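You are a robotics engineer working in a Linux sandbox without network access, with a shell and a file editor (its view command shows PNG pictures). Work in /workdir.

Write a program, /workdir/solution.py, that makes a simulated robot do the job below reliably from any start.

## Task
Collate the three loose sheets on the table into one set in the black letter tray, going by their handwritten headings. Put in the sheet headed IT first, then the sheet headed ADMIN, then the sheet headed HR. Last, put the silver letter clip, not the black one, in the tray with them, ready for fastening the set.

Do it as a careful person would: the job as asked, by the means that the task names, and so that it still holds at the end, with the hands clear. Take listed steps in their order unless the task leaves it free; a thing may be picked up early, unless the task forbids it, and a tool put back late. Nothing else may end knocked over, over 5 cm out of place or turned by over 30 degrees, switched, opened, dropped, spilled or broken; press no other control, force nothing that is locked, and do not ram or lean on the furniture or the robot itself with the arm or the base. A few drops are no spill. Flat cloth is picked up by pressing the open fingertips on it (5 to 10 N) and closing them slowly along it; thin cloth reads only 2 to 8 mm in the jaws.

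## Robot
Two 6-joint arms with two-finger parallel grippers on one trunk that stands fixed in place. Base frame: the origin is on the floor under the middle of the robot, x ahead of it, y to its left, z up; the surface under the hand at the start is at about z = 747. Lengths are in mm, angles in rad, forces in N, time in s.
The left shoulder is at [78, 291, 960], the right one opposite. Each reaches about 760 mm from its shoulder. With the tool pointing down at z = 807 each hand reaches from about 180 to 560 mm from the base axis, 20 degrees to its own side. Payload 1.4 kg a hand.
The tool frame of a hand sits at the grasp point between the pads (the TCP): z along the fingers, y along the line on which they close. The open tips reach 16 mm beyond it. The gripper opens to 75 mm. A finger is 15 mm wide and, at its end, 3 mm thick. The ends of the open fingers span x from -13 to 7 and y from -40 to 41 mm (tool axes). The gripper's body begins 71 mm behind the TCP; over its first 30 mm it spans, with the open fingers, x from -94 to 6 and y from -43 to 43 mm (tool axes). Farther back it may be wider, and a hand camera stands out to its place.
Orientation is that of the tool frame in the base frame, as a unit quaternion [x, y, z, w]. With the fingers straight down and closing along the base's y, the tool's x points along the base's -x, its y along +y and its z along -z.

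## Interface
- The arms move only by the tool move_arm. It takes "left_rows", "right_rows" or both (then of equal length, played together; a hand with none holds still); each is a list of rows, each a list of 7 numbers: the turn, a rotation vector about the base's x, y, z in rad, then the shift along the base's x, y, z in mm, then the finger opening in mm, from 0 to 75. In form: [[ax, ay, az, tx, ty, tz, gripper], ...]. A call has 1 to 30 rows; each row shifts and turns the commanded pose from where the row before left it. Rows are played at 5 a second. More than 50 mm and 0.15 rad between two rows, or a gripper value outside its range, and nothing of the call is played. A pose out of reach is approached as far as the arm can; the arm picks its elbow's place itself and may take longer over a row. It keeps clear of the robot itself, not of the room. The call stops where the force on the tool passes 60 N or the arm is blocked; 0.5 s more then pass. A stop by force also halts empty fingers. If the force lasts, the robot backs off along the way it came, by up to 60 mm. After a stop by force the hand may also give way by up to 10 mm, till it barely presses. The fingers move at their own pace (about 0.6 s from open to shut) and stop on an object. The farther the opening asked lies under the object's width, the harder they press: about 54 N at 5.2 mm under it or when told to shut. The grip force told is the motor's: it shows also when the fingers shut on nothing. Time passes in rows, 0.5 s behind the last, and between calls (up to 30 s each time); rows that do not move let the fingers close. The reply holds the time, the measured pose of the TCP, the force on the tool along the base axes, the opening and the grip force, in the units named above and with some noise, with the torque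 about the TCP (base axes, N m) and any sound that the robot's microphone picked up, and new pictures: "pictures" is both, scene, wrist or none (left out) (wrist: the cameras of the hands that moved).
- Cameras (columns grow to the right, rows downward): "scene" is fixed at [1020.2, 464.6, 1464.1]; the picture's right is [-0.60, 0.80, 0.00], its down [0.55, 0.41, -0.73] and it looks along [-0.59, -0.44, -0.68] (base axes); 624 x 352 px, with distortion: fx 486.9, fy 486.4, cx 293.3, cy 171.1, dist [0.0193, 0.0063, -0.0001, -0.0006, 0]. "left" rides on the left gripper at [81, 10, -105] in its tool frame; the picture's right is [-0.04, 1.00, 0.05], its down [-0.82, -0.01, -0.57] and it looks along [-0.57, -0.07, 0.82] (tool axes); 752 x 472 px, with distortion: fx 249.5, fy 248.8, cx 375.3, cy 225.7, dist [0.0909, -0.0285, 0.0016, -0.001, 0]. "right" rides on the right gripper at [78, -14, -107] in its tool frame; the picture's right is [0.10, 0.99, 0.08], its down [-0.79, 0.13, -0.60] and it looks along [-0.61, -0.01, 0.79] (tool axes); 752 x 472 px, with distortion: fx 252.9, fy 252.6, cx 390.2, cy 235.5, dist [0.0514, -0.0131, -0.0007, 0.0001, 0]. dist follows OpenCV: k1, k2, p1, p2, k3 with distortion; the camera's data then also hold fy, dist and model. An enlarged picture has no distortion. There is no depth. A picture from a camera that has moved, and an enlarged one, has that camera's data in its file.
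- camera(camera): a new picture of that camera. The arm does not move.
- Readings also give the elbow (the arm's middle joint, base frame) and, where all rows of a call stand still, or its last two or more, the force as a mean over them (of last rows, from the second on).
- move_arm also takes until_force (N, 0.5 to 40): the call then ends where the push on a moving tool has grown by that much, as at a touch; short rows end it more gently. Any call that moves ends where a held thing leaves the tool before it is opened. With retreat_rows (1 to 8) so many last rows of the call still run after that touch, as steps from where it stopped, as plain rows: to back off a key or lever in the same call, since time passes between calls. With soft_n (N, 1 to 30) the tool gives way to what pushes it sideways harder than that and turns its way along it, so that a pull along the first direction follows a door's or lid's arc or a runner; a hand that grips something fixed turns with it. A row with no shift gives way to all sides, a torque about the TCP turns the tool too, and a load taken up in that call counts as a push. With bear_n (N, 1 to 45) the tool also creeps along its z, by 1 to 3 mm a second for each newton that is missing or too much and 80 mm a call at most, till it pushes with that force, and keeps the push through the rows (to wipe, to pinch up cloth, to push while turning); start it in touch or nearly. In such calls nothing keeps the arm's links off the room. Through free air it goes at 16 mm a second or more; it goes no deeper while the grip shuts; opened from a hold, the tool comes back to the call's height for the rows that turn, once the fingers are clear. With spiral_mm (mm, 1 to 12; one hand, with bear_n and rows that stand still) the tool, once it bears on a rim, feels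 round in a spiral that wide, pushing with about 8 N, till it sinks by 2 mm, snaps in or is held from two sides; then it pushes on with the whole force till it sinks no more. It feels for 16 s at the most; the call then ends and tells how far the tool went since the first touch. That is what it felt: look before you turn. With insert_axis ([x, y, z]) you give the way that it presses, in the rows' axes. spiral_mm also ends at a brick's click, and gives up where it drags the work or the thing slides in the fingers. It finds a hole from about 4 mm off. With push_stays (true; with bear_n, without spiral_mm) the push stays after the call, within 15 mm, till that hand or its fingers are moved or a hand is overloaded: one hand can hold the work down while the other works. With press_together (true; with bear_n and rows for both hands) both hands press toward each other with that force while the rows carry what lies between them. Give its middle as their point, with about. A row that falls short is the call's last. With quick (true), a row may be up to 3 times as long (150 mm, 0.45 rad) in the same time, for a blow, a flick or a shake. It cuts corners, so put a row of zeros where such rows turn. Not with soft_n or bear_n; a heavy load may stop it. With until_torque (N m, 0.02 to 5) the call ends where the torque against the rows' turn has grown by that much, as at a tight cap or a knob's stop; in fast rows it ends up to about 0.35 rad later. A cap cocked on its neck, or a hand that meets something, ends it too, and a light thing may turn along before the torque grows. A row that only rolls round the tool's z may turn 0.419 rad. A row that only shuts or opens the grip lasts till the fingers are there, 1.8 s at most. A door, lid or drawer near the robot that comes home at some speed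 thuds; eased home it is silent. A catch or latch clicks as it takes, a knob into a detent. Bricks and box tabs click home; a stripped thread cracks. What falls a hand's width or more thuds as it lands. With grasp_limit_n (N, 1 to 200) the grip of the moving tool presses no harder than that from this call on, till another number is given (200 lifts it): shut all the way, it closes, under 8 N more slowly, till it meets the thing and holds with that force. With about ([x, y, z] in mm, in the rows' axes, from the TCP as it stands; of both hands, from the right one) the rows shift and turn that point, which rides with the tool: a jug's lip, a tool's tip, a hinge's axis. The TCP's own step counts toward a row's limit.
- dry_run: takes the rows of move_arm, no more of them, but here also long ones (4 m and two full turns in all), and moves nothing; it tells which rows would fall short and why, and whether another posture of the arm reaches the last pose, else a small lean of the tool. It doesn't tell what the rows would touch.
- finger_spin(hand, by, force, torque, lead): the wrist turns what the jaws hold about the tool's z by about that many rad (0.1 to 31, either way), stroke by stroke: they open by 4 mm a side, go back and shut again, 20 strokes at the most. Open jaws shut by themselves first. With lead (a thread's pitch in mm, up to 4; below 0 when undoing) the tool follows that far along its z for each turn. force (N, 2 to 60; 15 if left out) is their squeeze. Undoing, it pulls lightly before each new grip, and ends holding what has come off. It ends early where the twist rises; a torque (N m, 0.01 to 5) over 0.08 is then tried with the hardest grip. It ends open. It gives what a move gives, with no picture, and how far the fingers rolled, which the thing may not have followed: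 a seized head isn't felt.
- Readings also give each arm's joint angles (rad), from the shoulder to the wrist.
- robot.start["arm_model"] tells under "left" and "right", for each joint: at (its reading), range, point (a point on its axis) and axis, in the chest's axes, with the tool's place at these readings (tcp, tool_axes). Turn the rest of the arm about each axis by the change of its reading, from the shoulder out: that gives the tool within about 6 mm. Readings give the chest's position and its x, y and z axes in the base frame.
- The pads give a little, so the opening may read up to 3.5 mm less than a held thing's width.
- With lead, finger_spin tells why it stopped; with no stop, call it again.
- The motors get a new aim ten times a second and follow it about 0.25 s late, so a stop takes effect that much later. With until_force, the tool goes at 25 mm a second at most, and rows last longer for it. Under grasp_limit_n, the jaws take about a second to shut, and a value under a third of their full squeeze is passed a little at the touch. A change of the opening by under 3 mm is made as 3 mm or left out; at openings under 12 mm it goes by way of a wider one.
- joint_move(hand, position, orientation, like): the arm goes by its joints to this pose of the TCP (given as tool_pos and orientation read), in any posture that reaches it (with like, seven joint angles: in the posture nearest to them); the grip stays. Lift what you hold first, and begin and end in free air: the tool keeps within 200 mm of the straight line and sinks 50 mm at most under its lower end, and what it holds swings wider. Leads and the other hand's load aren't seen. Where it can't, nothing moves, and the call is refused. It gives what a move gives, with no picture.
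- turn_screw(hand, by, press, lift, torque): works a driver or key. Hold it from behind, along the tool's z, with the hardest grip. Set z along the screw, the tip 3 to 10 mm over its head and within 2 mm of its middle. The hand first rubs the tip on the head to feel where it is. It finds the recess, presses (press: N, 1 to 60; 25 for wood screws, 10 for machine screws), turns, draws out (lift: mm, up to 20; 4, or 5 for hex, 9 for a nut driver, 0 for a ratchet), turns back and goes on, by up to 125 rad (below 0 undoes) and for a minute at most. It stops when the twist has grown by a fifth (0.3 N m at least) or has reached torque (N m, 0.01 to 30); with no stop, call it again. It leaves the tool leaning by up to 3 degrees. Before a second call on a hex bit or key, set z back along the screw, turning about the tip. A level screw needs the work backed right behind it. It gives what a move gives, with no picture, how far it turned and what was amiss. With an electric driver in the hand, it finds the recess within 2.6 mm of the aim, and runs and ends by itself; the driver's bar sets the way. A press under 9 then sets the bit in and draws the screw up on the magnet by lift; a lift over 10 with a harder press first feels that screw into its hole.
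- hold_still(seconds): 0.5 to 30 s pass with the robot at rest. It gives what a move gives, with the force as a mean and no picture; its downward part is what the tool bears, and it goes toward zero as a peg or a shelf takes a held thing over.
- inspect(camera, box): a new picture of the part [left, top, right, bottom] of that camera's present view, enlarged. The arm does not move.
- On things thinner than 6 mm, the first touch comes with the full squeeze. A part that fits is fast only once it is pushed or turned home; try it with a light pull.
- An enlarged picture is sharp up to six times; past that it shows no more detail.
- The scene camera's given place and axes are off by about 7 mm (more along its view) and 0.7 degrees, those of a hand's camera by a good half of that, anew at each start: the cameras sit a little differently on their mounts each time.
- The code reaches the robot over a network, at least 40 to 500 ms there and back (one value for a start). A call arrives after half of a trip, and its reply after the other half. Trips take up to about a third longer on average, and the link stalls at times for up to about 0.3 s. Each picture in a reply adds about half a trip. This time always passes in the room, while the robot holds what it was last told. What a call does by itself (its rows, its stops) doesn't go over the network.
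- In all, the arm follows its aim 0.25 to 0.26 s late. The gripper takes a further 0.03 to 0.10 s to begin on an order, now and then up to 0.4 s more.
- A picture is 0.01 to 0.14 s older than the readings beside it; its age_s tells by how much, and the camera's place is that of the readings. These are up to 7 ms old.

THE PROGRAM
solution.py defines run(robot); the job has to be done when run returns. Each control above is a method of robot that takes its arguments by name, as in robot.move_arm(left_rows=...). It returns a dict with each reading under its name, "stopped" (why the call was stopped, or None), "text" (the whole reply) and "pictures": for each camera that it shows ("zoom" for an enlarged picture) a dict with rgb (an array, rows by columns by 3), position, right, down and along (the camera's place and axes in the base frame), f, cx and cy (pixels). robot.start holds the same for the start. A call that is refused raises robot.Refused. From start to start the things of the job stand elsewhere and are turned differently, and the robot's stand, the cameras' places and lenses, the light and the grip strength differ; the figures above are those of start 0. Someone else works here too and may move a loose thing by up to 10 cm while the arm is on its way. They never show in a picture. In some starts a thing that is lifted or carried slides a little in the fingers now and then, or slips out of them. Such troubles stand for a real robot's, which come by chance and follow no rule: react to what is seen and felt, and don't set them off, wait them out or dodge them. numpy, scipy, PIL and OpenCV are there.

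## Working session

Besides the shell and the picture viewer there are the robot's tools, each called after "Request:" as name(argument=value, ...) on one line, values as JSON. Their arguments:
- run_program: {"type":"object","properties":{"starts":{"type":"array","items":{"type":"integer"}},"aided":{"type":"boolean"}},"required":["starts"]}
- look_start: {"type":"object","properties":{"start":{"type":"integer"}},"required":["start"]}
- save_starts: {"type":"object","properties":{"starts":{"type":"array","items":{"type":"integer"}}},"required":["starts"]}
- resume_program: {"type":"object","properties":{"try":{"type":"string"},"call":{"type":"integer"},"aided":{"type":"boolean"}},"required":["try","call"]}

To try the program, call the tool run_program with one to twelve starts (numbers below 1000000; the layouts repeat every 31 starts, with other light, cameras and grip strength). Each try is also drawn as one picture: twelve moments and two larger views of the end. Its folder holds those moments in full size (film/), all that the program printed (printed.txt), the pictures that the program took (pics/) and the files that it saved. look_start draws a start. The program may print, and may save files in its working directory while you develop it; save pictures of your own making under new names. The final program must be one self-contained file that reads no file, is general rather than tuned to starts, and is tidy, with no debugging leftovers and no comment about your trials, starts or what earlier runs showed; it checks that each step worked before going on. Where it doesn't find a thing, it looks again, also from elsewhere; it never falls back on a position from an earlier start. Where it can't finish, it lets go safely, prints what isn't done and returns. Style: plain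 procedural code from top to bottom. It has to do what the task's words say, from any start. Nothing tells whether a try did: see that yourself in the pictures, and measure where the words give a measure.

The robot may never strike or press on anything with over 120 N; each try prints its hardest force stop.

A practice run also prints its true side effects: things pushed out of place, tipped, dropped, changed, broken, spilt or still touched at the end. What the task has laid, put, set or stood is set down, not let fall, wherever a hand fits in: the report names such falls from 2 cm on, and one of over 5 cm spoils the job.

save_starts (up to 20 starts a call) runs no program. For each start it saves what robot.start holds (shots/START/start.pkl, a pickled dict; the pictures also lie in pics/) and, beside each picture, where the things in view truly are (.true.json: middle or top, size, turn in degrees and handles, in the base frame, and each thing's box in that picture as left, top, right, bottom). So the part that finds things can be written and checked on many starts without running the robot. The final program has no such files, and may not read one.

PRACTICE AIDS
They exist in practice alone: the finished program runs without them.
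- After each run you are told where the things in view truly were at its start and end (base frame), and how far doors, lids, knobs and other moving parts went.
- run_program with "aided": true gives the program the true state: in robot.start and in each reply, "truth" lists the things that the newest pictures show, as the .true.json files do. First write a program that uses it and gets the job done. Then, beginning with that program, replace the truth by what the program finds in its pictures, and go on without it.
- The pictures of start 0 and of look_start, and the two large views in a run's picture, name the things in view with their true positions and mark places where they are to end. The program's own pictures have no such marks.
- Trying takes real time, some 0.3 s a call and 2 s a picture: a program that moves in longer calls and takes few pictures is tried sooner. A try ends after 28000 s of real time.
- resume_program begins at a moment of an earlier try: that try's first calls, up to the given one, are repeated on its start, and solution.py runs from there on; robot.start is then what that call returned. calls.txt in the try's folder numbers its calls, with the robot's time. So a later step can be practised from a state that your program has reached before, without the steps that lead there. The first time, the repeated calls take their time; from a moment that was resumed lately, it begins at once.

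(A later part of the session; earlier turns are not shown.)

View /workdir/v/a.png

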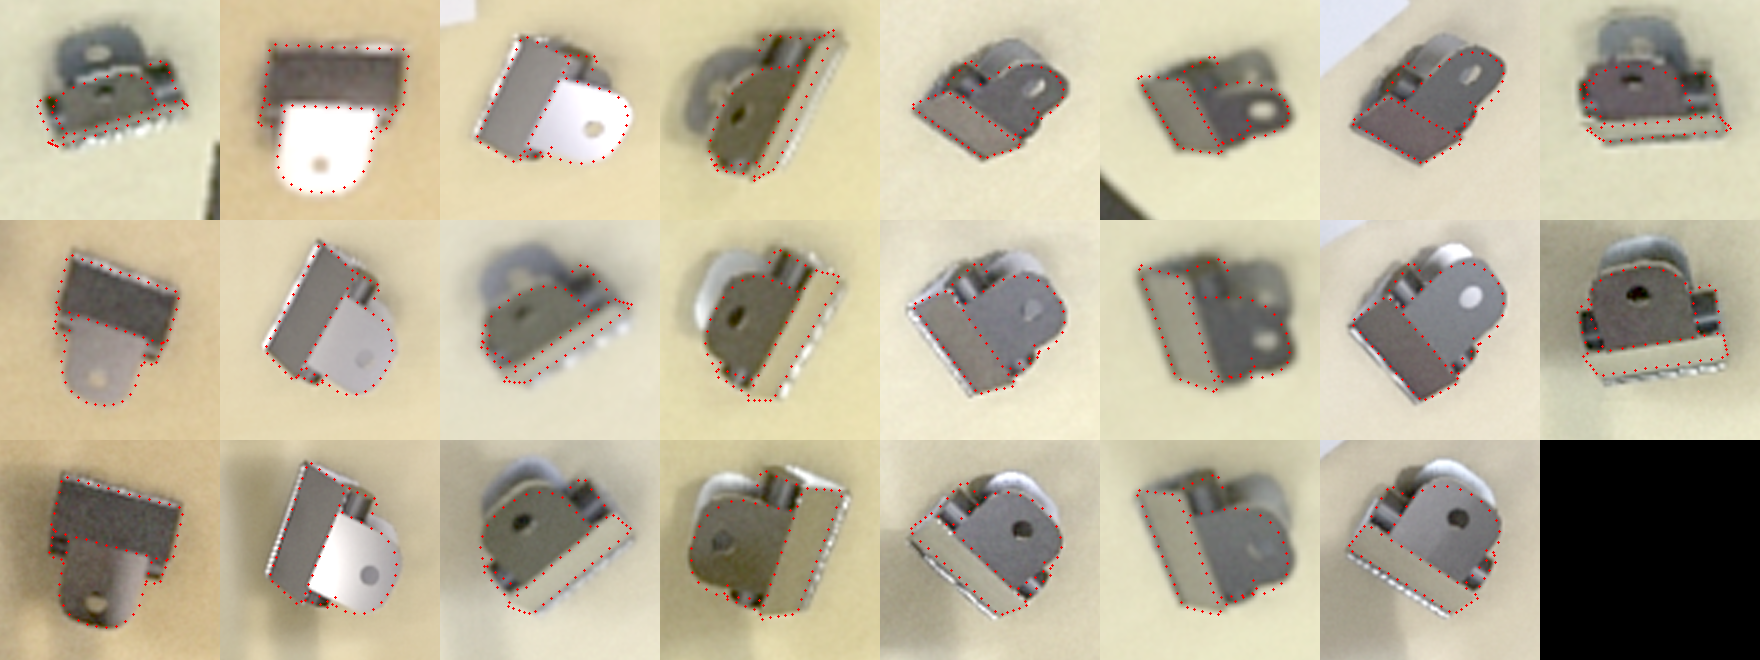

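```bash
cd /workdir && ls -la . src dev runs && cat src/p1_vision.py
```

```text
.:
total 48
drwxr-xr-x  9 agent agent 4096 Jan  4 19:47 .
drwxr-xr-x 22 root  root  4096 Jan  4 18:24 ..
drwxr-xr-x  2 agent agent 4096 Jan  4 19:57 dev
drwxr-xr-x  2 agent agent 4096 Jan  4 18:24 pics
drwxr-xr-x 39 agent agent 4096 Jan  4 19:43 runs
drwxr-xr-x 42 agent agent 4096 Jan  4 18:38 shots
-rw-r--r--  1 agent agent 5400 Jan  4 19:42 solution.py
drwxr-xr-x  2 agent agent 4096 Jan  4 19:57 src
drwxr-xr-x  3 agent agent 4096 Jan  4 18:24 start0
drwxr-xr-x  2 agent agent 4096 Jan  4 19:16 v

dev:
total 48
drwxr-xr-x 2 agent agent 4096 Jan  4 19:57 .
drwxr-xr-x 9 agent agent 4096 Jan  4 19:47 ..
-rw-r--r-- 1 agent agent 2087 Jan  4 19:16 camfit.py
-rw-r--r-- 1 agent agent  624 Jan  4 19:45 d11.py
-rw-r--r-- 1 agent agent 1835 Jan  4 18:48 geo.py
-rw-r--r-- 1 agent agent 1072 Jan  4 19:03 kin.py
-rw-r--r-- 1 agent agent 4041 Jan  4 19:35 lib0.py
-rw-r--r-- 1 agent agent  495 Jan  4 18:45 m2.py
-rw-r--r-- 1 agent agent  643 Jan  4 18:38 mont.py
-rw-r--r-- 1 agent agent 1481 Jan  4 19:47 pv.py
-rw-r--r-- 1 agent agent  121 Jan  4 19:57 sol.py
-rw-r--r-- 1 agent agent  972 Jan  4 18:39 tab.py

runs:
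total 156
drwxr-xr-x 39 agent agent 4096 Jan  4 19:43 .
drwxr-xr-x  9 agent agent 4096 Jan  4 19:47 ..
drwxr-xr-x  4 agent agent 4096 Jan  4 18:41 003_start0
drwxr-xr-x  4 agent agent 4096 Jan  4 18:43 004_start1
drwxr-xr-x  4 agent agent 4096 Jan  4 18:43 004_start2
drwxr-xr-x  4 agent agent 4096 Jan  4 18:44 004_start3
drwxr-xr-x  4 agent agent 4096 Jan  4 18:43 004_start4
drwxr-xr-x  4 agent agent 4096 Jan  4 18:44 004_start5
drwxr-xr-x  4 agent agent 4096 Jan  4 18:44 004_start6
drwxr-xr-x  4 agent agent 4096 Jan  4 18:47 005_start0
drwxr-xr-x  4 agent agent 4096 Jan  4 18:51 006_start13
drwxr-xr-x  4 agent agent 4096 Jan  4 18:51 006_start19
drwxr-xr-x  4 agent agent 4096 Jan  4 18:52 006_start3
drwxr-xr-x  4 agent agent 4096 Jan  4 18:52 006_start6
drwxr-xr-x  4 agent agent 4096 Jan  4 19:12 007_start0
drwxr-xr-x  4 agent agent 4096 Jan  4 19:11 007_start13
drwxr-xr-x  4 agent agent 4096 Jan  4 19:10 007_start15
drwxr-xr-x  4 agent agent 4096 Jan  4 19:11 007_start25
drwxr-xr-x  4 agent agent 4096 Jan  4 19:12 007_start3
drwxr-xr-x  4 agent agent 4096 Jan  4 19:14 008_start0
drwxr-xr-x  4 agent agent 4096 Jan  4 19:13 008_start13
drwxr-xr-x  4 agent agent 4096 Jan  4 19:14 008_start15
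drwxr-xr-x  4 agent agent 4096 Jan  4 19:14 008_start25
drwxr-xr-x  4 agent agent 4096 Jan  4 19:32 009_start0
drwxr-xr-x  4 agent agent 4096 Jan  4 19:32 009_start13
drwxr-xr-x  4 agent agent 4096 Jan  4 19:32 009_start25
drwxr-xr-x  4 agent agent 4096 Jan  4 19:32 009_start26
drwxr-xr-x  4 agent agent 4096 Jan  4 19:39 010_start0
drwxr-xr-x  4 agent agent 4096 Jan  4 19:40 010_start13
drwxr-xr-x  4 agent agent 4096 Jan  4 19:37 010_start25
drwxr-xr-x  4 agent agent 4096 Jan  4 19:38 010_start3
drwxr-xr-x  4 agent agent 4096 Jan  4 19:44 011_start0
drwxr-xr-x  4 agent agent 4096 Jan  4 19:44 011_start1
drwxr-xr-x  4 agent agent 4096 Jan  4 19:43 011_start11
drwxr-xr-x  4 agent agent 4096 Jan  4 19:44 011_start15
drwxr-xr-x  4 agent agent 4096 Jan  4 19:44 011_start2
drwxr-xr-x  4 agent agent 4096 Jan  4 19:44 011_start21
drwxr-xr-x  4 agent agent 4096 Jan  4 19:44 011_start8
drwxr-xr-x  4 agent agent 4096 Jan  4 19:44 011_start9

src:
total 32
drwxr-xr-x 2 agent agent 4096 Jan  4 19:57 .
drwxr-xr-x 9 agent agent 4096 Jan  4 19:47 ..
-rw-r--r-- 1 agent agent 9988 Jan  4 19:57 p1_vision.py
-rw-r--r-- 1 agent agent 8494 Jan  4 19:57 p2_find.py
"""Collates three sheets in the letter tray by their headings and adds the silver clip."""
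import itertools

import cv2
import numpy as np
from scipy.ndimage import map_coordinates
from scipy.optimize import least_squares
from scipy.spatial.transform import Rotation

HEADINGS = ("IT", "ADMIN", "HR")
UP = np.array([0.0, 0.0, 1.0])
SHEET = np.array([148.5, 105.0])        # half length and half width of A4
TRAY = np.array([158.5, 118.0, 57.0])   # half length, half width and height at scale 1
RANDOM = np.random.default_rng(0)


# ---------------------------------------------------------------- geometry
# A thing is a dict with its kind and its pose [x, y, z, yaw, scale]. Its own x runs
# along its length, away from the table's front edge, and its own y to the left.

def axes(yaw):
    """The level unit vectors ahead and to the left at this yaw."""
    return np.array([np.cos(yaw), np.sin(yaw), 0.0]), np.array([-np.sin(yaw), np.cos(yaw), 0.0])


def wrap(angle, period=2 * np.pi):
    return (angle + period / 2) % period - period / 2


def to_base(pose, points):
    return np.asarray(points, float) @ np.array([*axes(pose[3]), UP]) + pose[:3]


def to_own(pose, points):
    return (np.asarray(points, float) - pose[:3]) @ np.array([*axes(pose[3]), UP]).T


def sample_edges(edges, spacing):
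    """Points along edges (start, end, normal of one face, normal of the other face)."""
    rows = []
    for start, end, one, other in np.array(edges, float):
        length = np.linalg.norm(end - start)
        count = max(1, round(length / spacing))
        outward = (one + other) / np.linalg.norm(one + other)
        for i in range(count):
            rows.append([start + (end - start) * (i + 0.5) / count, outward, (end - start) / length, one, other])
    return np.array(rows)


def edges_of(kind):
    x, y, z = np.eye(3)
    if kind == "clip":
        return clip_edges()
    if kind == "table":
        return [(-700 * y, 200 * y, z - 0.01 * x, -z - 0.01 * x)]
    a, b = (SHEET if kind == "sheet" else TRAY[:2])[:, None] * np.array([x, y])
    sides = [(a - b, a + b, x), (b - a, b + a, y), (-b - a, -b + a, -y), (-a - b, -a + b, -x)]
    if kind == "sheet":
        return [(p, q, 0.01 * out + z, 0.01 * out - z) for p, q, out in sides]
    top, lip, post, foot = TRAY[2] * z, 3 * x + 11 * z, 32 * y, 0.965
    edges = [(p + top, q + top, out, z) for p, q, out in sides[:3]]
    edges += [(p * foot, q * foot, out, -z) for p, q, out in sides]
    return edges + [(-a - b + post + lip, -a + b - post + lip, -x, z)]


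def outline(kind, poses, eye, spacing):
    """For each pose: edge points, outward and lengthwise directions, and which are on the silhouette."""
    model = sample_edges(edges_of(kind), spacing)
    turns = Rotation.from_rotvec(poses[:, 3:4] * UP).as_matrix()
    points, outward, along, one, other = (model[:, i] @ turns.transpose(0, 2, 1) for i in range(5))
    points = points * poses[:, None, 4:] + poses[:, None, :3]
    sight = eye - points
    return points, outward, along, (sight * one).sum(-1) * (sight * other).sum(-1) < 0


# ---------------------------------------------------------------- pictures
# A view is a picture with its camera and with the hand's error: the turn about the TCP
# and the shift that lead from the pose that was read to the true one.

def ramp(value, zero, one):
    return np.clip((value - zero) / (one - zero), 0, 1)


def make_view(picture, tcp, error):
    """Sorts the pixels into table top, paper and dark, against the table's own colour."""
    logs = np.log(cv2.GaussianBlur(picture["rgb"].astype(np.float32), (0, 0), 1.2) + 4)
    light = logs[..., :2].mean(-1)
    blue = logs[..., 2] - light
    wood = light > np.percentile(light, 97) - 0.6
    wood &= blue < np.percentile(blue[wood], 5) + 0.14
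    light, blue = light - np.median(light[wood]), blue - np.median(blue[wood])
    dark = ramp(light, -0.85, -1.25)
    table = ramp(blue, 0.17, 0.09) * (1 - dark)
    paper = ramp(blue, 0.21, 0.31) * (1 - dark)
    return dict(picture=picture, tcp=np.array(tcp), error=np.array(error, float),
                light=light, blue=blue, dark=dark, table=table, paper=paper)


def camera_of(view):
    """The camera's true place, and its axes as rows."""
    picture, turn = view["picture"], Rotation.from_rotvec(view["error"][:3])
    eye = turn.apply(picture["position"] - view["tcp"]) + view["tcp"] + view["error"][3:]
    return eye, turn.apply([picture["right"], picture["down"], picture["along"]])


def project(view, points):
    picture = view["picture"]
    eye, frame = camera_of(view)
    local = (points - eye) @ frame.T
    depth = np.maximum(local[..., 2], 1e-2)
    x, y = local[..., 0] / depth, local[..., 1] / depth
    k1, k2, p1, p2, k3 = picture.get("dist", np.zeros(5))
    r2 = np.minimum(x * x + y * y, 4.0)
    radial = 1 + r2 * (k1 + r2 * (k2 + r2 * k3)) + np.clip(2 * (p2 * x + p1 * y), -0.1, 0.1)
    return np.stack([picture["f"] * (x * radial + p2 * r2) + picture["cx"],
                     picture.get("fy", picture["f"]) * (y * radial + p1 * r2) + picture["cy"]], -1)


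def sample(image, pixels, order=1):
    return map_coordinates(image, [pixels[..., 1], pixels[..., 0]], order=order)


def contrast(view, kind, pose):
    """What lies inside and outside the outline of this kind, and an image that falls across it."""
    if kind == "sheet":
        return view["paper"], view["table"], view["blue"]
    if kind == "tray":
        return view["dark"], 1 - view["dark"], -np.exp(view["light"])
    if to_own(pose, camera_of(view)[0])[0] < -60:       # the table's shaded front face shows
        return view["table"], 1 - view["dark"], view["light"]
    return view["table"], 1 - view["table"] - view["dark"], -view["blue"]


def agreement(view, kind, poses, gap, turns=None):
    """How much of the outline the picture shows at each pose, also with the camera turned further."""
    points, outward, _, seen = outline(kind, poses, camera_of(view)[0], 30)
    inner, outer = points - gap * outward, points + gap * outward
    if turns is not None:
        pivot, turns = view["tcp"] + view["error"][3:], Rotation.from_rotvec(turns).as_matrix()
        inner, outer = (inner - pivot) @ turns + pivot, (outer - pivot) @ turns + pivot
    inner, outer = project(view, inner), project(view, outer)
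    if kind == "table":
        votes = sample(view["table"], inner, 0) * sample(1 - view["table"] - view["dark"], outer, 0)
    else:
        inside, outside, _ = contrast(view, kind, poses[0])
        votes = sample(inside, inner, 0) * sample(outside, outer, 0) - 0.5 * sample(view["table"], inner, 0)
    return (votes * seen).sum(-1) / np.maximum(seen.sum(-1), 1)


def anneal(score, middle, reach, count=4000):
    """The values within reach of the middle that score best, by a random search from coarse to fine."""
    reach = np.array(reach, float)
    tries = middle + reach * RANDOM.uniform(-1, 1, (count, len(reach)))
    tries[:40] = middle
    step = reach * 1.5 / count ** (1 / np.count_nonzero(reach))
    for gap in (24, 18, 13, 10, 7, 5, 5):
        best = tries[np.argsort(-score(tries, gap) - score(tries, gap / 2))[:40]]
        tries = np.vstack([best, np.repeat(best, 20, 0) + step * RANDOM.normal(size=(800, len(reach)))])
        step = step * 0.7
    return best[0]


def match_edges(view, thing, width):
    """Finds the picture's edges within this many pixels of the thing's outline."""
    points, outward, along, seen = (v[0] for v in outline(thing["kind"], thing["pose"][None], camera_of(view)[0], 8))
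    pixels = project(view, points)
    normal = (project(view, points + along) - pixels)[:, ::-1] * [1, -1]
    normal /= np.linalg.norm(normal, axis=1, keepdims=True) + 1e-9
    normal *= np.sign(((project(view, points + outward) - pixels) * normal).sum(1, keepdims=True))
    steps = np.arange(-width, width + 0.1, 0.25)
    line, across = pixels[:, None] + normal[:, None] * steps[:, None], normal[:, None]
    inside, outside, image = contrast(view, thing["kind"], thing["pose"])
    gate = sample(inside, line - 3.5 * across) * sample(outside, line + 3.5 * across) > 0.4
    strength = (sample(image, line - across) - sample(image, line + across)) * gate * (1 - 0.2 * (steps / width) ** 2)
    peak = strength.argmax(1)
    if thing["kind"] == "tray":
        seen &= outward[:, 2] > 0       # its foot is lost in its shadow
    found = np.flatnonzero(seen & (strength.max(1) > 0.03) & (abs(steps[peak]) < width))
    return found, line[found, peak[found]], normal[found]


def refine(sightings, free, widths=(12, 7, 4)):
    """Fits outlines to the pictures' edges.

    sightings: (view, things) pairs; all things are kept at the first one's height.
    free: (array, expected values, spread) for each array to adjust in place; spread 0 holds a value.
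    """
    spread = np.concatenate([s for _, _, s in free])
    middle = np.concatenate([m for _, m, _ in free])
    values = np.concatenate([a for a, _, _ in free])
    loose = spread > 0

    def misfit(x, pairs):
        values[loose] = middle[loose] + x * spread[loose]
        for (array, _, _), part in zip(free, np.split(values, np.cumsum([len(a) for a, _, _ in free]))):
            array[:] = part
        errors = [x]
        for view, thing, (found, pixels, normal) in pairs:
            thing["pose"][2] = pairs[0][1]["pose"][2]
            points = to_base(thing["pose"], models[thing["kind"]][found] * thing["pose"][4])
            off = ((project(view, points) - pixels) * normal).sum(1)
            errors.append(np.sign(off) * np.sqrt(np.log1p(off * off)))
        return np.concatenate(errors)

    models = {kind: sample_edges(edges_of(kind), 8)[:, 0] for kind in ("table", "tray", "sheet")}
    x = (values - middle)[loose] / spread[loose]
    for width in widths:
        pairs = [(view, thing, match_edges(view, thing, width)) for view, things in sightings for thing in things]
        x = least_squares(misfit, x, args=(pairs,), max_nfev=30).x
        misfit(x, pairs)
```

```bash
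cd /workdir && cat src/p2_find.py
```

```text
# ---------------------------------------------------------------- finding things

LOOSE = np.array([40, 40, 0, 0.3, 0])           # spread of a thing that may have moved
NEW_ERROR = np.array([0.06] * 3 + [8.0] * 3)    # spread of the hand's error in a new posture
OLD_ERROR = np.array([0.015] * 3 + [3.0] * 3)   # and near a posture where it is known


def shown(view, thing):
    """The share of the thing's outline that the picture shows."""
    return agreement(view, thing["kind"], thing["pose"][None], 6)[0]


def search(view, kind, middle, reach, count=4000):
    pose = anneal(lambda poses, gap: agreement(view, kind, poses, gap), np.array(middle, float), reach, count)
    return dict(kind=kind, pose=pose)


def aim_view(view, things):
    """Turns the view's camera until the things lie where the picture shows them."""
    def score(turns, gap):
        return sum(agreement(view, thing["kind"], thing["pose"][None], gap, turns) for thing in things)
    view["error"][:3] += anneal(score, np.zeros(3), [0.2] * 3, 3000)


def region(view, corners):
    """The mask of the pixels that the hull of these corners covers."""
    steps = np.linspace(0, 1, 12)[:, None, None, None]
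    pixels = project(view, (corners[:, None] * steps + corners * (1 - steps)).reshape(-1, 3))
    mask = np.zeros(view["light"].shape, np.uint8)
    cv2.fillConvexPoly(mask, cv2.convexHull(np.int32(np.clip(pixels, -3000, 3000))), 1)
    return mask > 0


def corners_of(pose, half, heights=(0,)):
    return to_base(pose, [(i * half[0], j * half[1], z) for i in (-1, 1) for j in (-1, 1) for z in heights])


def tray_region(view, tray):
    size = TRAY * tray["pose"][4] + 4
    return region(view, corners_of(tray["pose"], size, (0, size[2])))


def find_sheets(view, world, side):
    """The sheets on the table to this side of the tray, also those that lie partly under others."""
    table, sign = world["table"]["pose"], 1 if side == "left" else -1
    middle = to_base(table, [330, to_own(table, world["tray"]["pose"][:3])[1] + sign * 330, 0])
    rest = dict(view, paper=view["paper"] * ~tray_region(view, world["tray"]))
    sheets = []
    for _ in range(3):
        sheet = search(rest, "sheet", [*middle, table[3], 1], [270, 210, 0, np.pi / 2, 0], 12000)
        if shown(rest, sheet) < 0.18:
            break
        refine([(view, [sheet])], [(sheet["pose"], sheet["pose"].copy(), LOOSE)])
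        sheet["pose"][3] = table[3] + wrap(sheet["pose"][3] - table[3], np.pi)
        rest["paper"] = rest["paper"] * ~region(view, corners_of(sheet["pose"], SHEET + 6))
        sheets.append(sheet)
    return sheets


def flatten(view, image, pose, half, step, height=0):
    """The image as seen from straight above a pose: rows run toward its near end, columns to its right."""
    x, y = np.meshgrid(np.arange(half[0], -half[0], -step), np.arange(half[1], -half[1], -step), indexing="ij")
    pixels = project(view, to_base(pose, np.stack([x, y, 0 * x + height], -1))).astype(np.float32)
    return cv2.remap(image, pixels, None, cv2.INTER_LINEAR)


# ---------------------------------------------------------------- headings

STROKES = {     # block capitals, one unit high
    "A": [[(0, 0), (0.35, 1), (0.7, 0)], [(0.12, 0.35), (0.58, 0.35)]],
    "D": [[(0, 0), (0, 1), (0.35, 0.92), (0.6, 0.65), (0.6, 0.35), (0.35, 0.08), (0, 0)]],
    "H": [[(0, 0), (0, 1)], [(0.55, 0), (0.55, 1)], [(0, 0.5), (0.55, 0.5)]],
    "I": [[(0, 0), (0, 1)]],
    "M": [[(0, 0), (0.05, 1), (0.38, 0.4), (0.7, 1), (0.75, 0)]],
    "N": [[(0, 0), (0, 1), (0.55, 0), (0.55, 1)]],
    "R": [[(0, 0), (0, 1), (0.4, 1), (0.58, 0.85), (0.5, 0.62), (0, 0.48), (0.6, 0)]],
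    "T": [[(0, 1), (1, 1)], [(0.5, 1), (0.5, 0)]],
}


def write_word(word, height, stretch, slant, rise):
    """The word in one of many hands, at a pixel a millimetre."""
    strokes, left = [], 0
    for letter in word:
        strokes += [np.array(stroke) + [left, 0] for stroke in STROKES[letter]]
        left = np.vstack(strokes)[:, 0].max() + 0.2
    strokes = [stroke @ [[stretch, -rise * stretch], [slant, -1]] * height for stroke in strokes]
    low, high = np.vstack(strokes).min(0) - 6, np.vstack(strokes).max(0) + 6
    image = np.zeros(np.int32(high - low)[::-1], np.uint8)
    cv2.polylines(image, [np.int32((stroke - low) * 16) for stroke in strokes], False, 255, 1, cv2.LINE_AA, 4)
    return cv2.GaussianBlur(image.astype(np.float32), (0, 0), 1.5)


def ink_of(view, pose):
    """How much darker than the paper round it each square millimetre of the sheet is."""
    page = flatten(view, view["picture"]["rgb"][..., 1:].mean(-1).astype(np.float32), pose, SHEET - 2, 0.5)
    page = cv2.resize(page, None, fx=0.5, fy=0.5, interpolation=cv2.INTER_AREA) + 1
    blank = cv2.medianBlur(np.uint8(np.clip(page, 1, 255)), 15).astype(np.float32)
    lit = cv2.erode(np.uint8(blank > 0.45 * np.percentile(blank, 80)), np.ones((7, 7)))
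    return np.float32(ramp(1 - page / blank, 0.03, 0.2) * lit)


def heading_scores(view, pose):
    """How well each heading matches the writing at either end of the sheet, either way up."""
    ink = cv2.GaussianBlur(np.pad(ink_of(view, pose), 12), (0, 0), 1.5)
    ink += RANDOM.normal(0, 0.02, ink.shape).astype(np.float32)     # blank paper matches nothing
    ends = [ink[:68], ink[-68:], ink[:68][::-1, ::-1].copy(), ink[-68:][::-1, ::-1].copy()]
    hands = list(itertools.product((18, 21, 24, 28), (0.75, 0.85, 0.97, 1.1, 1.25), (0, 0.25), (-0.12, 0, 0.12)))
    return {word: max(cv2.matchTemplate(end, written, cv2.TM_CCOEFF_NORMED).max()
                      for written in (write_word(word, *hand) for hand in hands) for end in ends)
            for word in HEADINGS}


def lead(scores, word):
    """By how much this word matches better than the others."""
    return scores[word] - max(score for other, score in scores.items() if other != word)


# ---------------------------------------------------------------- the clip
# Its own x runs from the jaws to the handles. Polished metal takes on any colour, so its edges are matched.

def clip_edges():
    x, y, z = np.eye(3)
    lines = [[(-24, -25, 2), (-24, 25, 2), (-8, 25, 17), (-8, -25, 17), (-24, -25, 2)],
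             [(-8, 24, 12), (6, 24, 10), (6, 17, 10)], [(-8, -24, 12), (6, -24, 10), (6, -17, 10)],
             [(-8, 17, 17), (12, 17, 25), (19, 12, 28), (22, 4, 29), (22, -4, 29), (19, -12, 28), (12, -17, 25), (-8, -17, 17)]]
    edges = []
    for line in lines:
        for start, end in zip(np.array(line[:-1]), np.array(line[1:])):
            edges.append((start, end, np.cross(end - start, z), np.zeros(3)))
    return edges


def clip_agreement(view, poses, gap):
    points, across, along, _ = outline("clip", poses, camera_of(view)[0], 4)
    votes = 0
    for direction, weight in ((across, 1.0), (along, -0.5)):
        one, other = project(view, points - gap * direction), project(view, points + gap * direction)
        step = np.hypot(sample(view["light"], one) - sample(view["light"], other),
                        sample(view["blue"], one) - sample(view["blue"], other))
        votes = votes + weight * np.tanh(step / 0.3)
    return votes.mean(-1)


def fit_clip(view, middle, reach):
    pose = anneal(lambda poses, gap: clip_agreement(view, poses, 1.5 + gap / 8), np.array(middle, float), reach, 6000)
    face = flatten(view, np.exp(view["light"]), pose, (20, 16), 1, 17)
    return dict(kind="clip", pose=pose, fit=clip_agreement(view, pose[None], 2)[0], shine=np.percentile(face, 90))


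def find_clips(view, world, middle, half):
    """The clip-sized things round a place on the table, each with how well the clip's shape fits."""
    ground = np.maximum(view["table"], tray_region(view, world["tray"]))
    for sheet in world["sheets"]["left"] + world["sheets"]["right"]:
        ground = np.maximum(ground, region(view, corners_of(sheet["pose"], SHEET + 5)) * (1 - view["dark"]))
    area = np.array([*middle[:2], world["table"]["pose"][2], 0, 1])
    blobs = np.uint8(flatten(view, np.float32(ground), area, (half, half), 2, 10) < 0.5)
    _, _, boxes, middles = cv2.connectedComponentsWithStats(cv2.morphologyEx(blobs, cv2.MORPH_OPEN, np.ones((4, 4))))
    clips = []
    for (_, _, width, height, size), (column, row) in zip(boxes[1:], middles[1:]):
        if 500 < 4 * size < 5000 and 2 * max(width, height) < 100:
            place = to_base(area, [half - 2 * row, half - 2 * column, 0])
            clips.append(fit_clip(view, [*place, 0, 1], [15, 15, 0, np.pi, 0]))
    return clips
```

```bash
cd /workdir && cat solution.py; for f in dev/sol.py dev/pv.py dev/d11.py dev/kin.py dev/m2.py; do echo "== $f"; cat $f; done
```

```text
import numpy as np, time
from scipy.spatial.transform import Rotation as Rot
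np.set_printoptions(precision=1,suppress=True,linewidth=200)
TRAYS=[(503,83),(482,61),(496,59),(509,59),(485,109),(486,99),(504,124),(506,110),(507,54),(494,106),(531,8),(480,110),(464,99),(504,134),(501,84),(509,122),(491,141),(506,125),(512,80),(524,28),(470,118),(482,164),(515,84),(507,113),(454,86),(516,66),(487,135),(484,138),(485,125),(491,36),(493,112)]
def frame(yaw,tilt=0,roll=0):
    return (Rot.from_rotvec([0,0,yaw])*Rot.from_rotvec([0,-tilt,0])*Rot.from_quat([0,1,0,0])*Rot.from_rotvec([0,0,roll]))
def thing(r,n): return [t for t in r['truth'] if t['name']==n]
def layout(r):
    c=thing(r,'letter tray')[0]['centre'][:2]
    return int(np.argmin(np.linalg.norm(np.array(TRAYS)-c,axis=1)))
def docs(r): return sorted(thing(r,'document'),key=lambda t:t['centre'][0])
def pdoc(tag,t): print(tag,'c',t['centre'],'top',t['top_z'],'open',t['lies_open'],np.array(t['own_corners'],int).tolist())
class Arm:
    def __init__(s,robot,h):
        s.robot=robot;s.h=h;r=robot.start;s.r=r
        s.p=np.array(r[h+'_tool_pos']);s.R=Rot.from_quat(r[h+'_orientation']);s.g=75 if r[h+'_finger_force']<10 else 0
    def show(s,tag,r):
        h=s.h;s.r=r
        print(h[0],tag,s.p.round().astype(int),'e',r[h+'_tool_pos']-s.p,'dr',np.degrees((Rot.from_quat(r[h+'_orientation'])*s.R.inv()).as_rotvec()),'F',np.round(r[h+'_force']).astype(int),'w',r[h+'_width'],r[h+'_finger_force'],(r['stopped'] or '')[:70])
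    def pos(s): return np.array(s.r[s.h+'_tool_pos'])
    def rows(s,rows,tag='rows',**kw):
        r=s.robot.move_arm(**{s.h+'_rows':[[float(x) for x in q] for q in rows]},**kw)
        for q in rows: s.p=s.p+q[3:6];s.R=Rot.from_rotvec(q[:3])*s.R
        s.g=rows[-1][6]
        if r['stopped'] or 'bear_n' in kw: s.p[2]=r[s.h+'_tool_pos'][2]
        s.show(tag,r);return r
    def go(s,p,R=None,g=None,step=30,tag='go',**kw):
        R=s.R if R is None else R;g=s.g if g is None else g
        d=np.array(p)-s.p;w=(R*s.R.inv()).as_rotvec()
        n=int(max(1,np.ceil(np.linalg.norm(d)/step),np.ceil(np.linalg.norm(w)/.12)))
        return s.rows([[*(w/n),*(d/n),g]]*n,tag,**kw)
    def by(s,d,**kw): return s.go(s.p+d,**kw)
    def grip(s,g,n=1,**kw): return s.rows([[0,0,0,0,0,0,x] for x in np.linspace(s.g,g,n+1)[1:]],'grip',**kw)
def zoom(robot,P,half=150):
    p=SC[0];q=(np.array(P)-p['position'])@np.array([p['right'],p['down'],p['along']]).T
    u,v=p['f']*q[0]/q[2]+p['cx'],p['f']*q[1]/q[2]+p['cy'];h=half*p['f']/q[2]
    return robot.inspect(camera='scene',box=[int(max(0,u-h)),int(max(0,v-h*.56)),int(min(624,u+h)),int(min(352,v+h*.56))])
SC=[];Z=np.array([0,0,1.])
def setup(robot):
    import sys;sys.stdout=open('log.txt','w',buffering=1)
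    r=robot.camera(camera='scene');SC.append(r['pictures']['scene']);return r
def uv(yaw): u=np.array([np.cos(yaw),np.sin(yaw),0]);return u,np.array([-u[1],u[0],0])

def sheet(t,z):
    c=np.array(t['own_corners']);c[:,2]=z;b=c[3]-c[0];y=np.arctan2(b[1],b[0]);return (c,y,*uv(y))
def tip(P,R,g=0): return P-R.apply([0,0,16])+R.apply([0,g/2+3,0])*np.sign(R.apply([0,1,0])[2])

TF={}
def trayf(r):
    T=thing(r,'letter tray')[0];z=T['foot_top_z'][0];ty=np.radians(T['yaw']+90);n,m=uv(ty);C=np.array([*T['centre'][:2],z])
    TF.update(C=C,B=np.array([n,m,Z]),ty=ty,size=T['size']);return C,ty,n,m,z
def tf(P): return ((np.array(P)-TF['C'])@TF['B'].T).round().astype(int).tolist()
def settle(a,P,R=None,n=3,tol=1.5,zonly=False,**kw):
    a.go(P,R,**kw)
    for i in range(n):
        e=P-a.pos()
        if np.linalg.norm(e)<tol: break
        a.by(.8*e,tag='fix')
def touch(a,step=3,n=14):
    z0=a.pos()[2];k=0
    for i in range(n):
        a.by(-Z*step,tag='t');z=a.pos()[2]
        k=k+1 if z0-z<.35*step else 0
        z0=z
        if k and z-a.p[2]>8: break
    return z0
def dragsim(c,y,P,D):
    r0=Rot.from_rotvec([0,0,-y]).apply(P-c)
    for i in range(10):
        r=Rot.from_rotvec([0,0,y]).apply(r0);y+=np.cross(r,D/10)[2]/(98**2+r@r)
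    return P+D-Rot.from_rotvec([0,0,y]).apply(r0),y
def run(robot):
    import pickle
    r=setup(robot);k=layout(r);C,ty,n,m,z=trayf(r);out={'truth':robot.start['truth'],'model':robot.start['arm_model']}
    a=Arm(robot,'left');b=Arm(robot,'right')
    def shot(tag,arm):
        out[tag]=robot.camera(camera=arm if arm=='scene' else arm.h)
    out['start']=robot.start
    clip=[t for t in thing(robot.start,'letter clip') if t['centre'][0]<800][0];K=np.array(clip['centre'])
    b.go([380,-350,1020],frame(-.1,.2));a.go([330,280,1040],frame(0,.1));shot('L1',a)
    a.go([380,120,1080],frame(-.4,.35));shot('L2',a)
    a.go([400,400,1020],frame(.3,.15));shot('L3',a);shot('S','scene')
    a.go(K+Z*130,frame(.2,0));shot('L4',a)
    c,y,u,v=sheet(docs(r)[0],z);E=c[3]-u*10;R=frame(y-1.57,1.05,-1.57)
    a.go(tip(E+v*25,R,30)+Z*80,R,30);shot('L5',a)
    a.go(C+n*100+m*90+Z*200,frame(ty-1.57,1.,-1.57),0);shot('L6',a)
    a.go([330,420,1000],frame(.4),75)
    b.go([370,-30,1080],frame(.7,.3));shot('R1',b)
    b.go([500,-170,1100],frame(.3,.4));shot('R2',b)
    b.go([420,-280,1060],frame(.2,.2));shot('R3',b)
    P=C-n*90-m*330;az=np.arctan2(P[1]+300,P[0]-60)
    b.go(P+Z*110,frame(az+.3,.75,1.57),0);shot('R4',b)
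    b.go(C-n*360-m*300+Z*130,frame(ty,1.15,1.57),40);shot('R5',b)
    b.go(C-n*200-m*150+Z*220);b.go(C-n*170+Z*170,frame(ty,1.0,1.57),0);shot('R6',b)
    pickle.dump(out,open('data.pkl','wb'))
== dev/sol.py
import glob
exec(compile(''.join(open(f).read() for f in sorted(glob.glob('/workdir/src/p*.py'))),'solution.py','exec'))
== dev/pv.py
import sys;sys.path[:0]=['/workdir/dev','/workdir/src']
import pickle,json,time
from tab import truth
from d11 import load11
from geo import bright
from mont import mont
import numpy as np,cv2
np.set_printoptions(precision=1,suppress=True,linewidth=200)
def world(s):
    T=truth(s%31);t=[t for t in T if t['name']=='letter tray'][0];z=t['foot_top_z'][0];ty=np.radians(t['yaw']+90)
    tray=dict(kind='tray',pose=np.array([*t['centre'][:2],z,ty,t['size'][0]/236]))
    S=[]
    for d in sorted([t for t in T if t['name']=='document'],key=lambda t:t['centre'][0]):
        c=np.array(d['own_corners']);b=c[3]-c[0]+c[2]-c[1];S.append(dict(kind='sheet',pose=np.array([*c.mean(0)[:2],z,np.arctan2(b[1],b[0]),1])))
    table=dict(kind='table',pose=np.array([t['centre'][0]-282*np.cos(ty),t['centre'][1]-282*np.sin(ty),z,ty,1]))
    k=[t for t in T if t['name']=='letter clip' and t['centre'][0]<800][0]
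    return tray,S,table,dict(kind='clip',pose=np.array([*k['centre'][:2],z,np.radians(k['yaw']),1]))
def draw(V,view,things):
    im=bright(view['picture'])
    for t in things:
        P,_,_,seen=V.outline(t['kind'],t['pose'][None],V.camera_of(view)[0],8);uv=V.project(view,P[0]);f=V.match_edges(view,t,3)[0]
        for i in np.flatnonzero(seen[0]):
            if abs(uv[i]).max()<2000: cv2.circle(im,tuple(np.int32(uv[i]*4)),5,(0,160,0) if i in f else (0,0,255),-1,cv2.LINE_AA,2)
    return im
def err(e): return '(%.1f %.1f %.1f|%d %d %d)'%(*np.degrees(e[:3]),*np.round(e[3:]))
== dev/d11.py
import sys;sys.path.insert(0,'dev')
from camfit import *
def load11(s,run='011'):
    d=pickle.load(open(f'runs/{run}_start{s}/data.pkl','rb'));st=d['start'];P={}
    for h in('left','right'):
        p=st['pictures'][h];c=cam_R(p)@(np.array(st[h+'_tool_pos'])-p['position']);M=cam_R(p)@Rot.from_quat(st[h+'_orientation']).as_matrix()
        for k in [h[0].upper()+'0']+[k for k in d if k[0]==h[0].upper()]:
            q=p if k[1]=='0' else d[k]['pictures'][h];q['tcp']=cam_R(q).T@c+q['position'];q['tool']=cam_R(q).T@M;P[k]=q
    P['S']=d['S']['pictures']['scene'];P['S']['tcp']=np.array(P['S']['position'])
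    return P
== dev/kin.py
import numpy as np,pickle
from scipy.spatial.transform import Rotation as Rot
from scipy.optimize import least_squares
M=pickle.load(open('/workdir/shots/0/start.pkl','rb'))['arm_model'];J=[0,1,3,4,5,6]
def fk(h,q):
    m=M[h];R=np.eye(3);t=np.zeros(3);pts=[]
    for i,a in zip(J,q):
        p=np.array(m['point'][i]);pts.append(R@p+t+[0,0,960])
        Q=Rot.from_rotvec(np.array(m['axis'][i])*(a-m['at'][i])).as_matrix()
        t=t+R@(p-Q@p);R=R@Q
    return R@m['tcp']+t+[0,0,960],R@np.array(m['tool_axes']).T,np.array(pts)
def ik(h,p,R):
    m=M[h];lo,hi=np.array(m['range'])[J].T;best=None
    s=1 if h=='left' else -1
    for q7 in(0,1.5,-1.5):
        q0=np.clip([-s*np.arctan2(p[1]-300*s,p[0]-60),.7,1.6,.5,1.57,q7],lo+.01,hi-.01)
        def f(q):
            a,B,_=fk(h,q);return np.r_[a-p,200*Rot.from_matrix(B@R.as_matrix().T).as_rotvec()]
        r=least_squares(f,q0,bounds=(lo,hi))
        if best is None or r.cost<best.cost:best=r
        if r.cost<1e-3:break
    return best.x,np.sqrt(2*best.cost),np.minimum(best.x-lo,hi-best.x).min(),fk(h,best.x)[2]
== dev/m2.py
import sys,cv2,numpy as np
sys.path.insert(0,'/workdir/dev')
from mont import mont
out=sys.argv[1];cols=int(sys.argv[2]);W=int(sys.argv[3]);fs=sys.argv[4:]
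ims=[]
for f in fs:
    i=cv2.imread(f);s=W/i.shape[1];i=cv2.resize(i,None,fx=s,fy=s,interpolation=cv2.INTER_AREA if s<1 else cv2.INTER_CUBIC)
    ims.append((255*(np.clip(i/max(np.percentile(i,99.5),1),0,1))**.7).astype(np.uint8))
cv2.imwrite(out,mont(ims,cols,[f.replace('runs/','').replace('pics/','').replace('.png','') for f in fs]))
```

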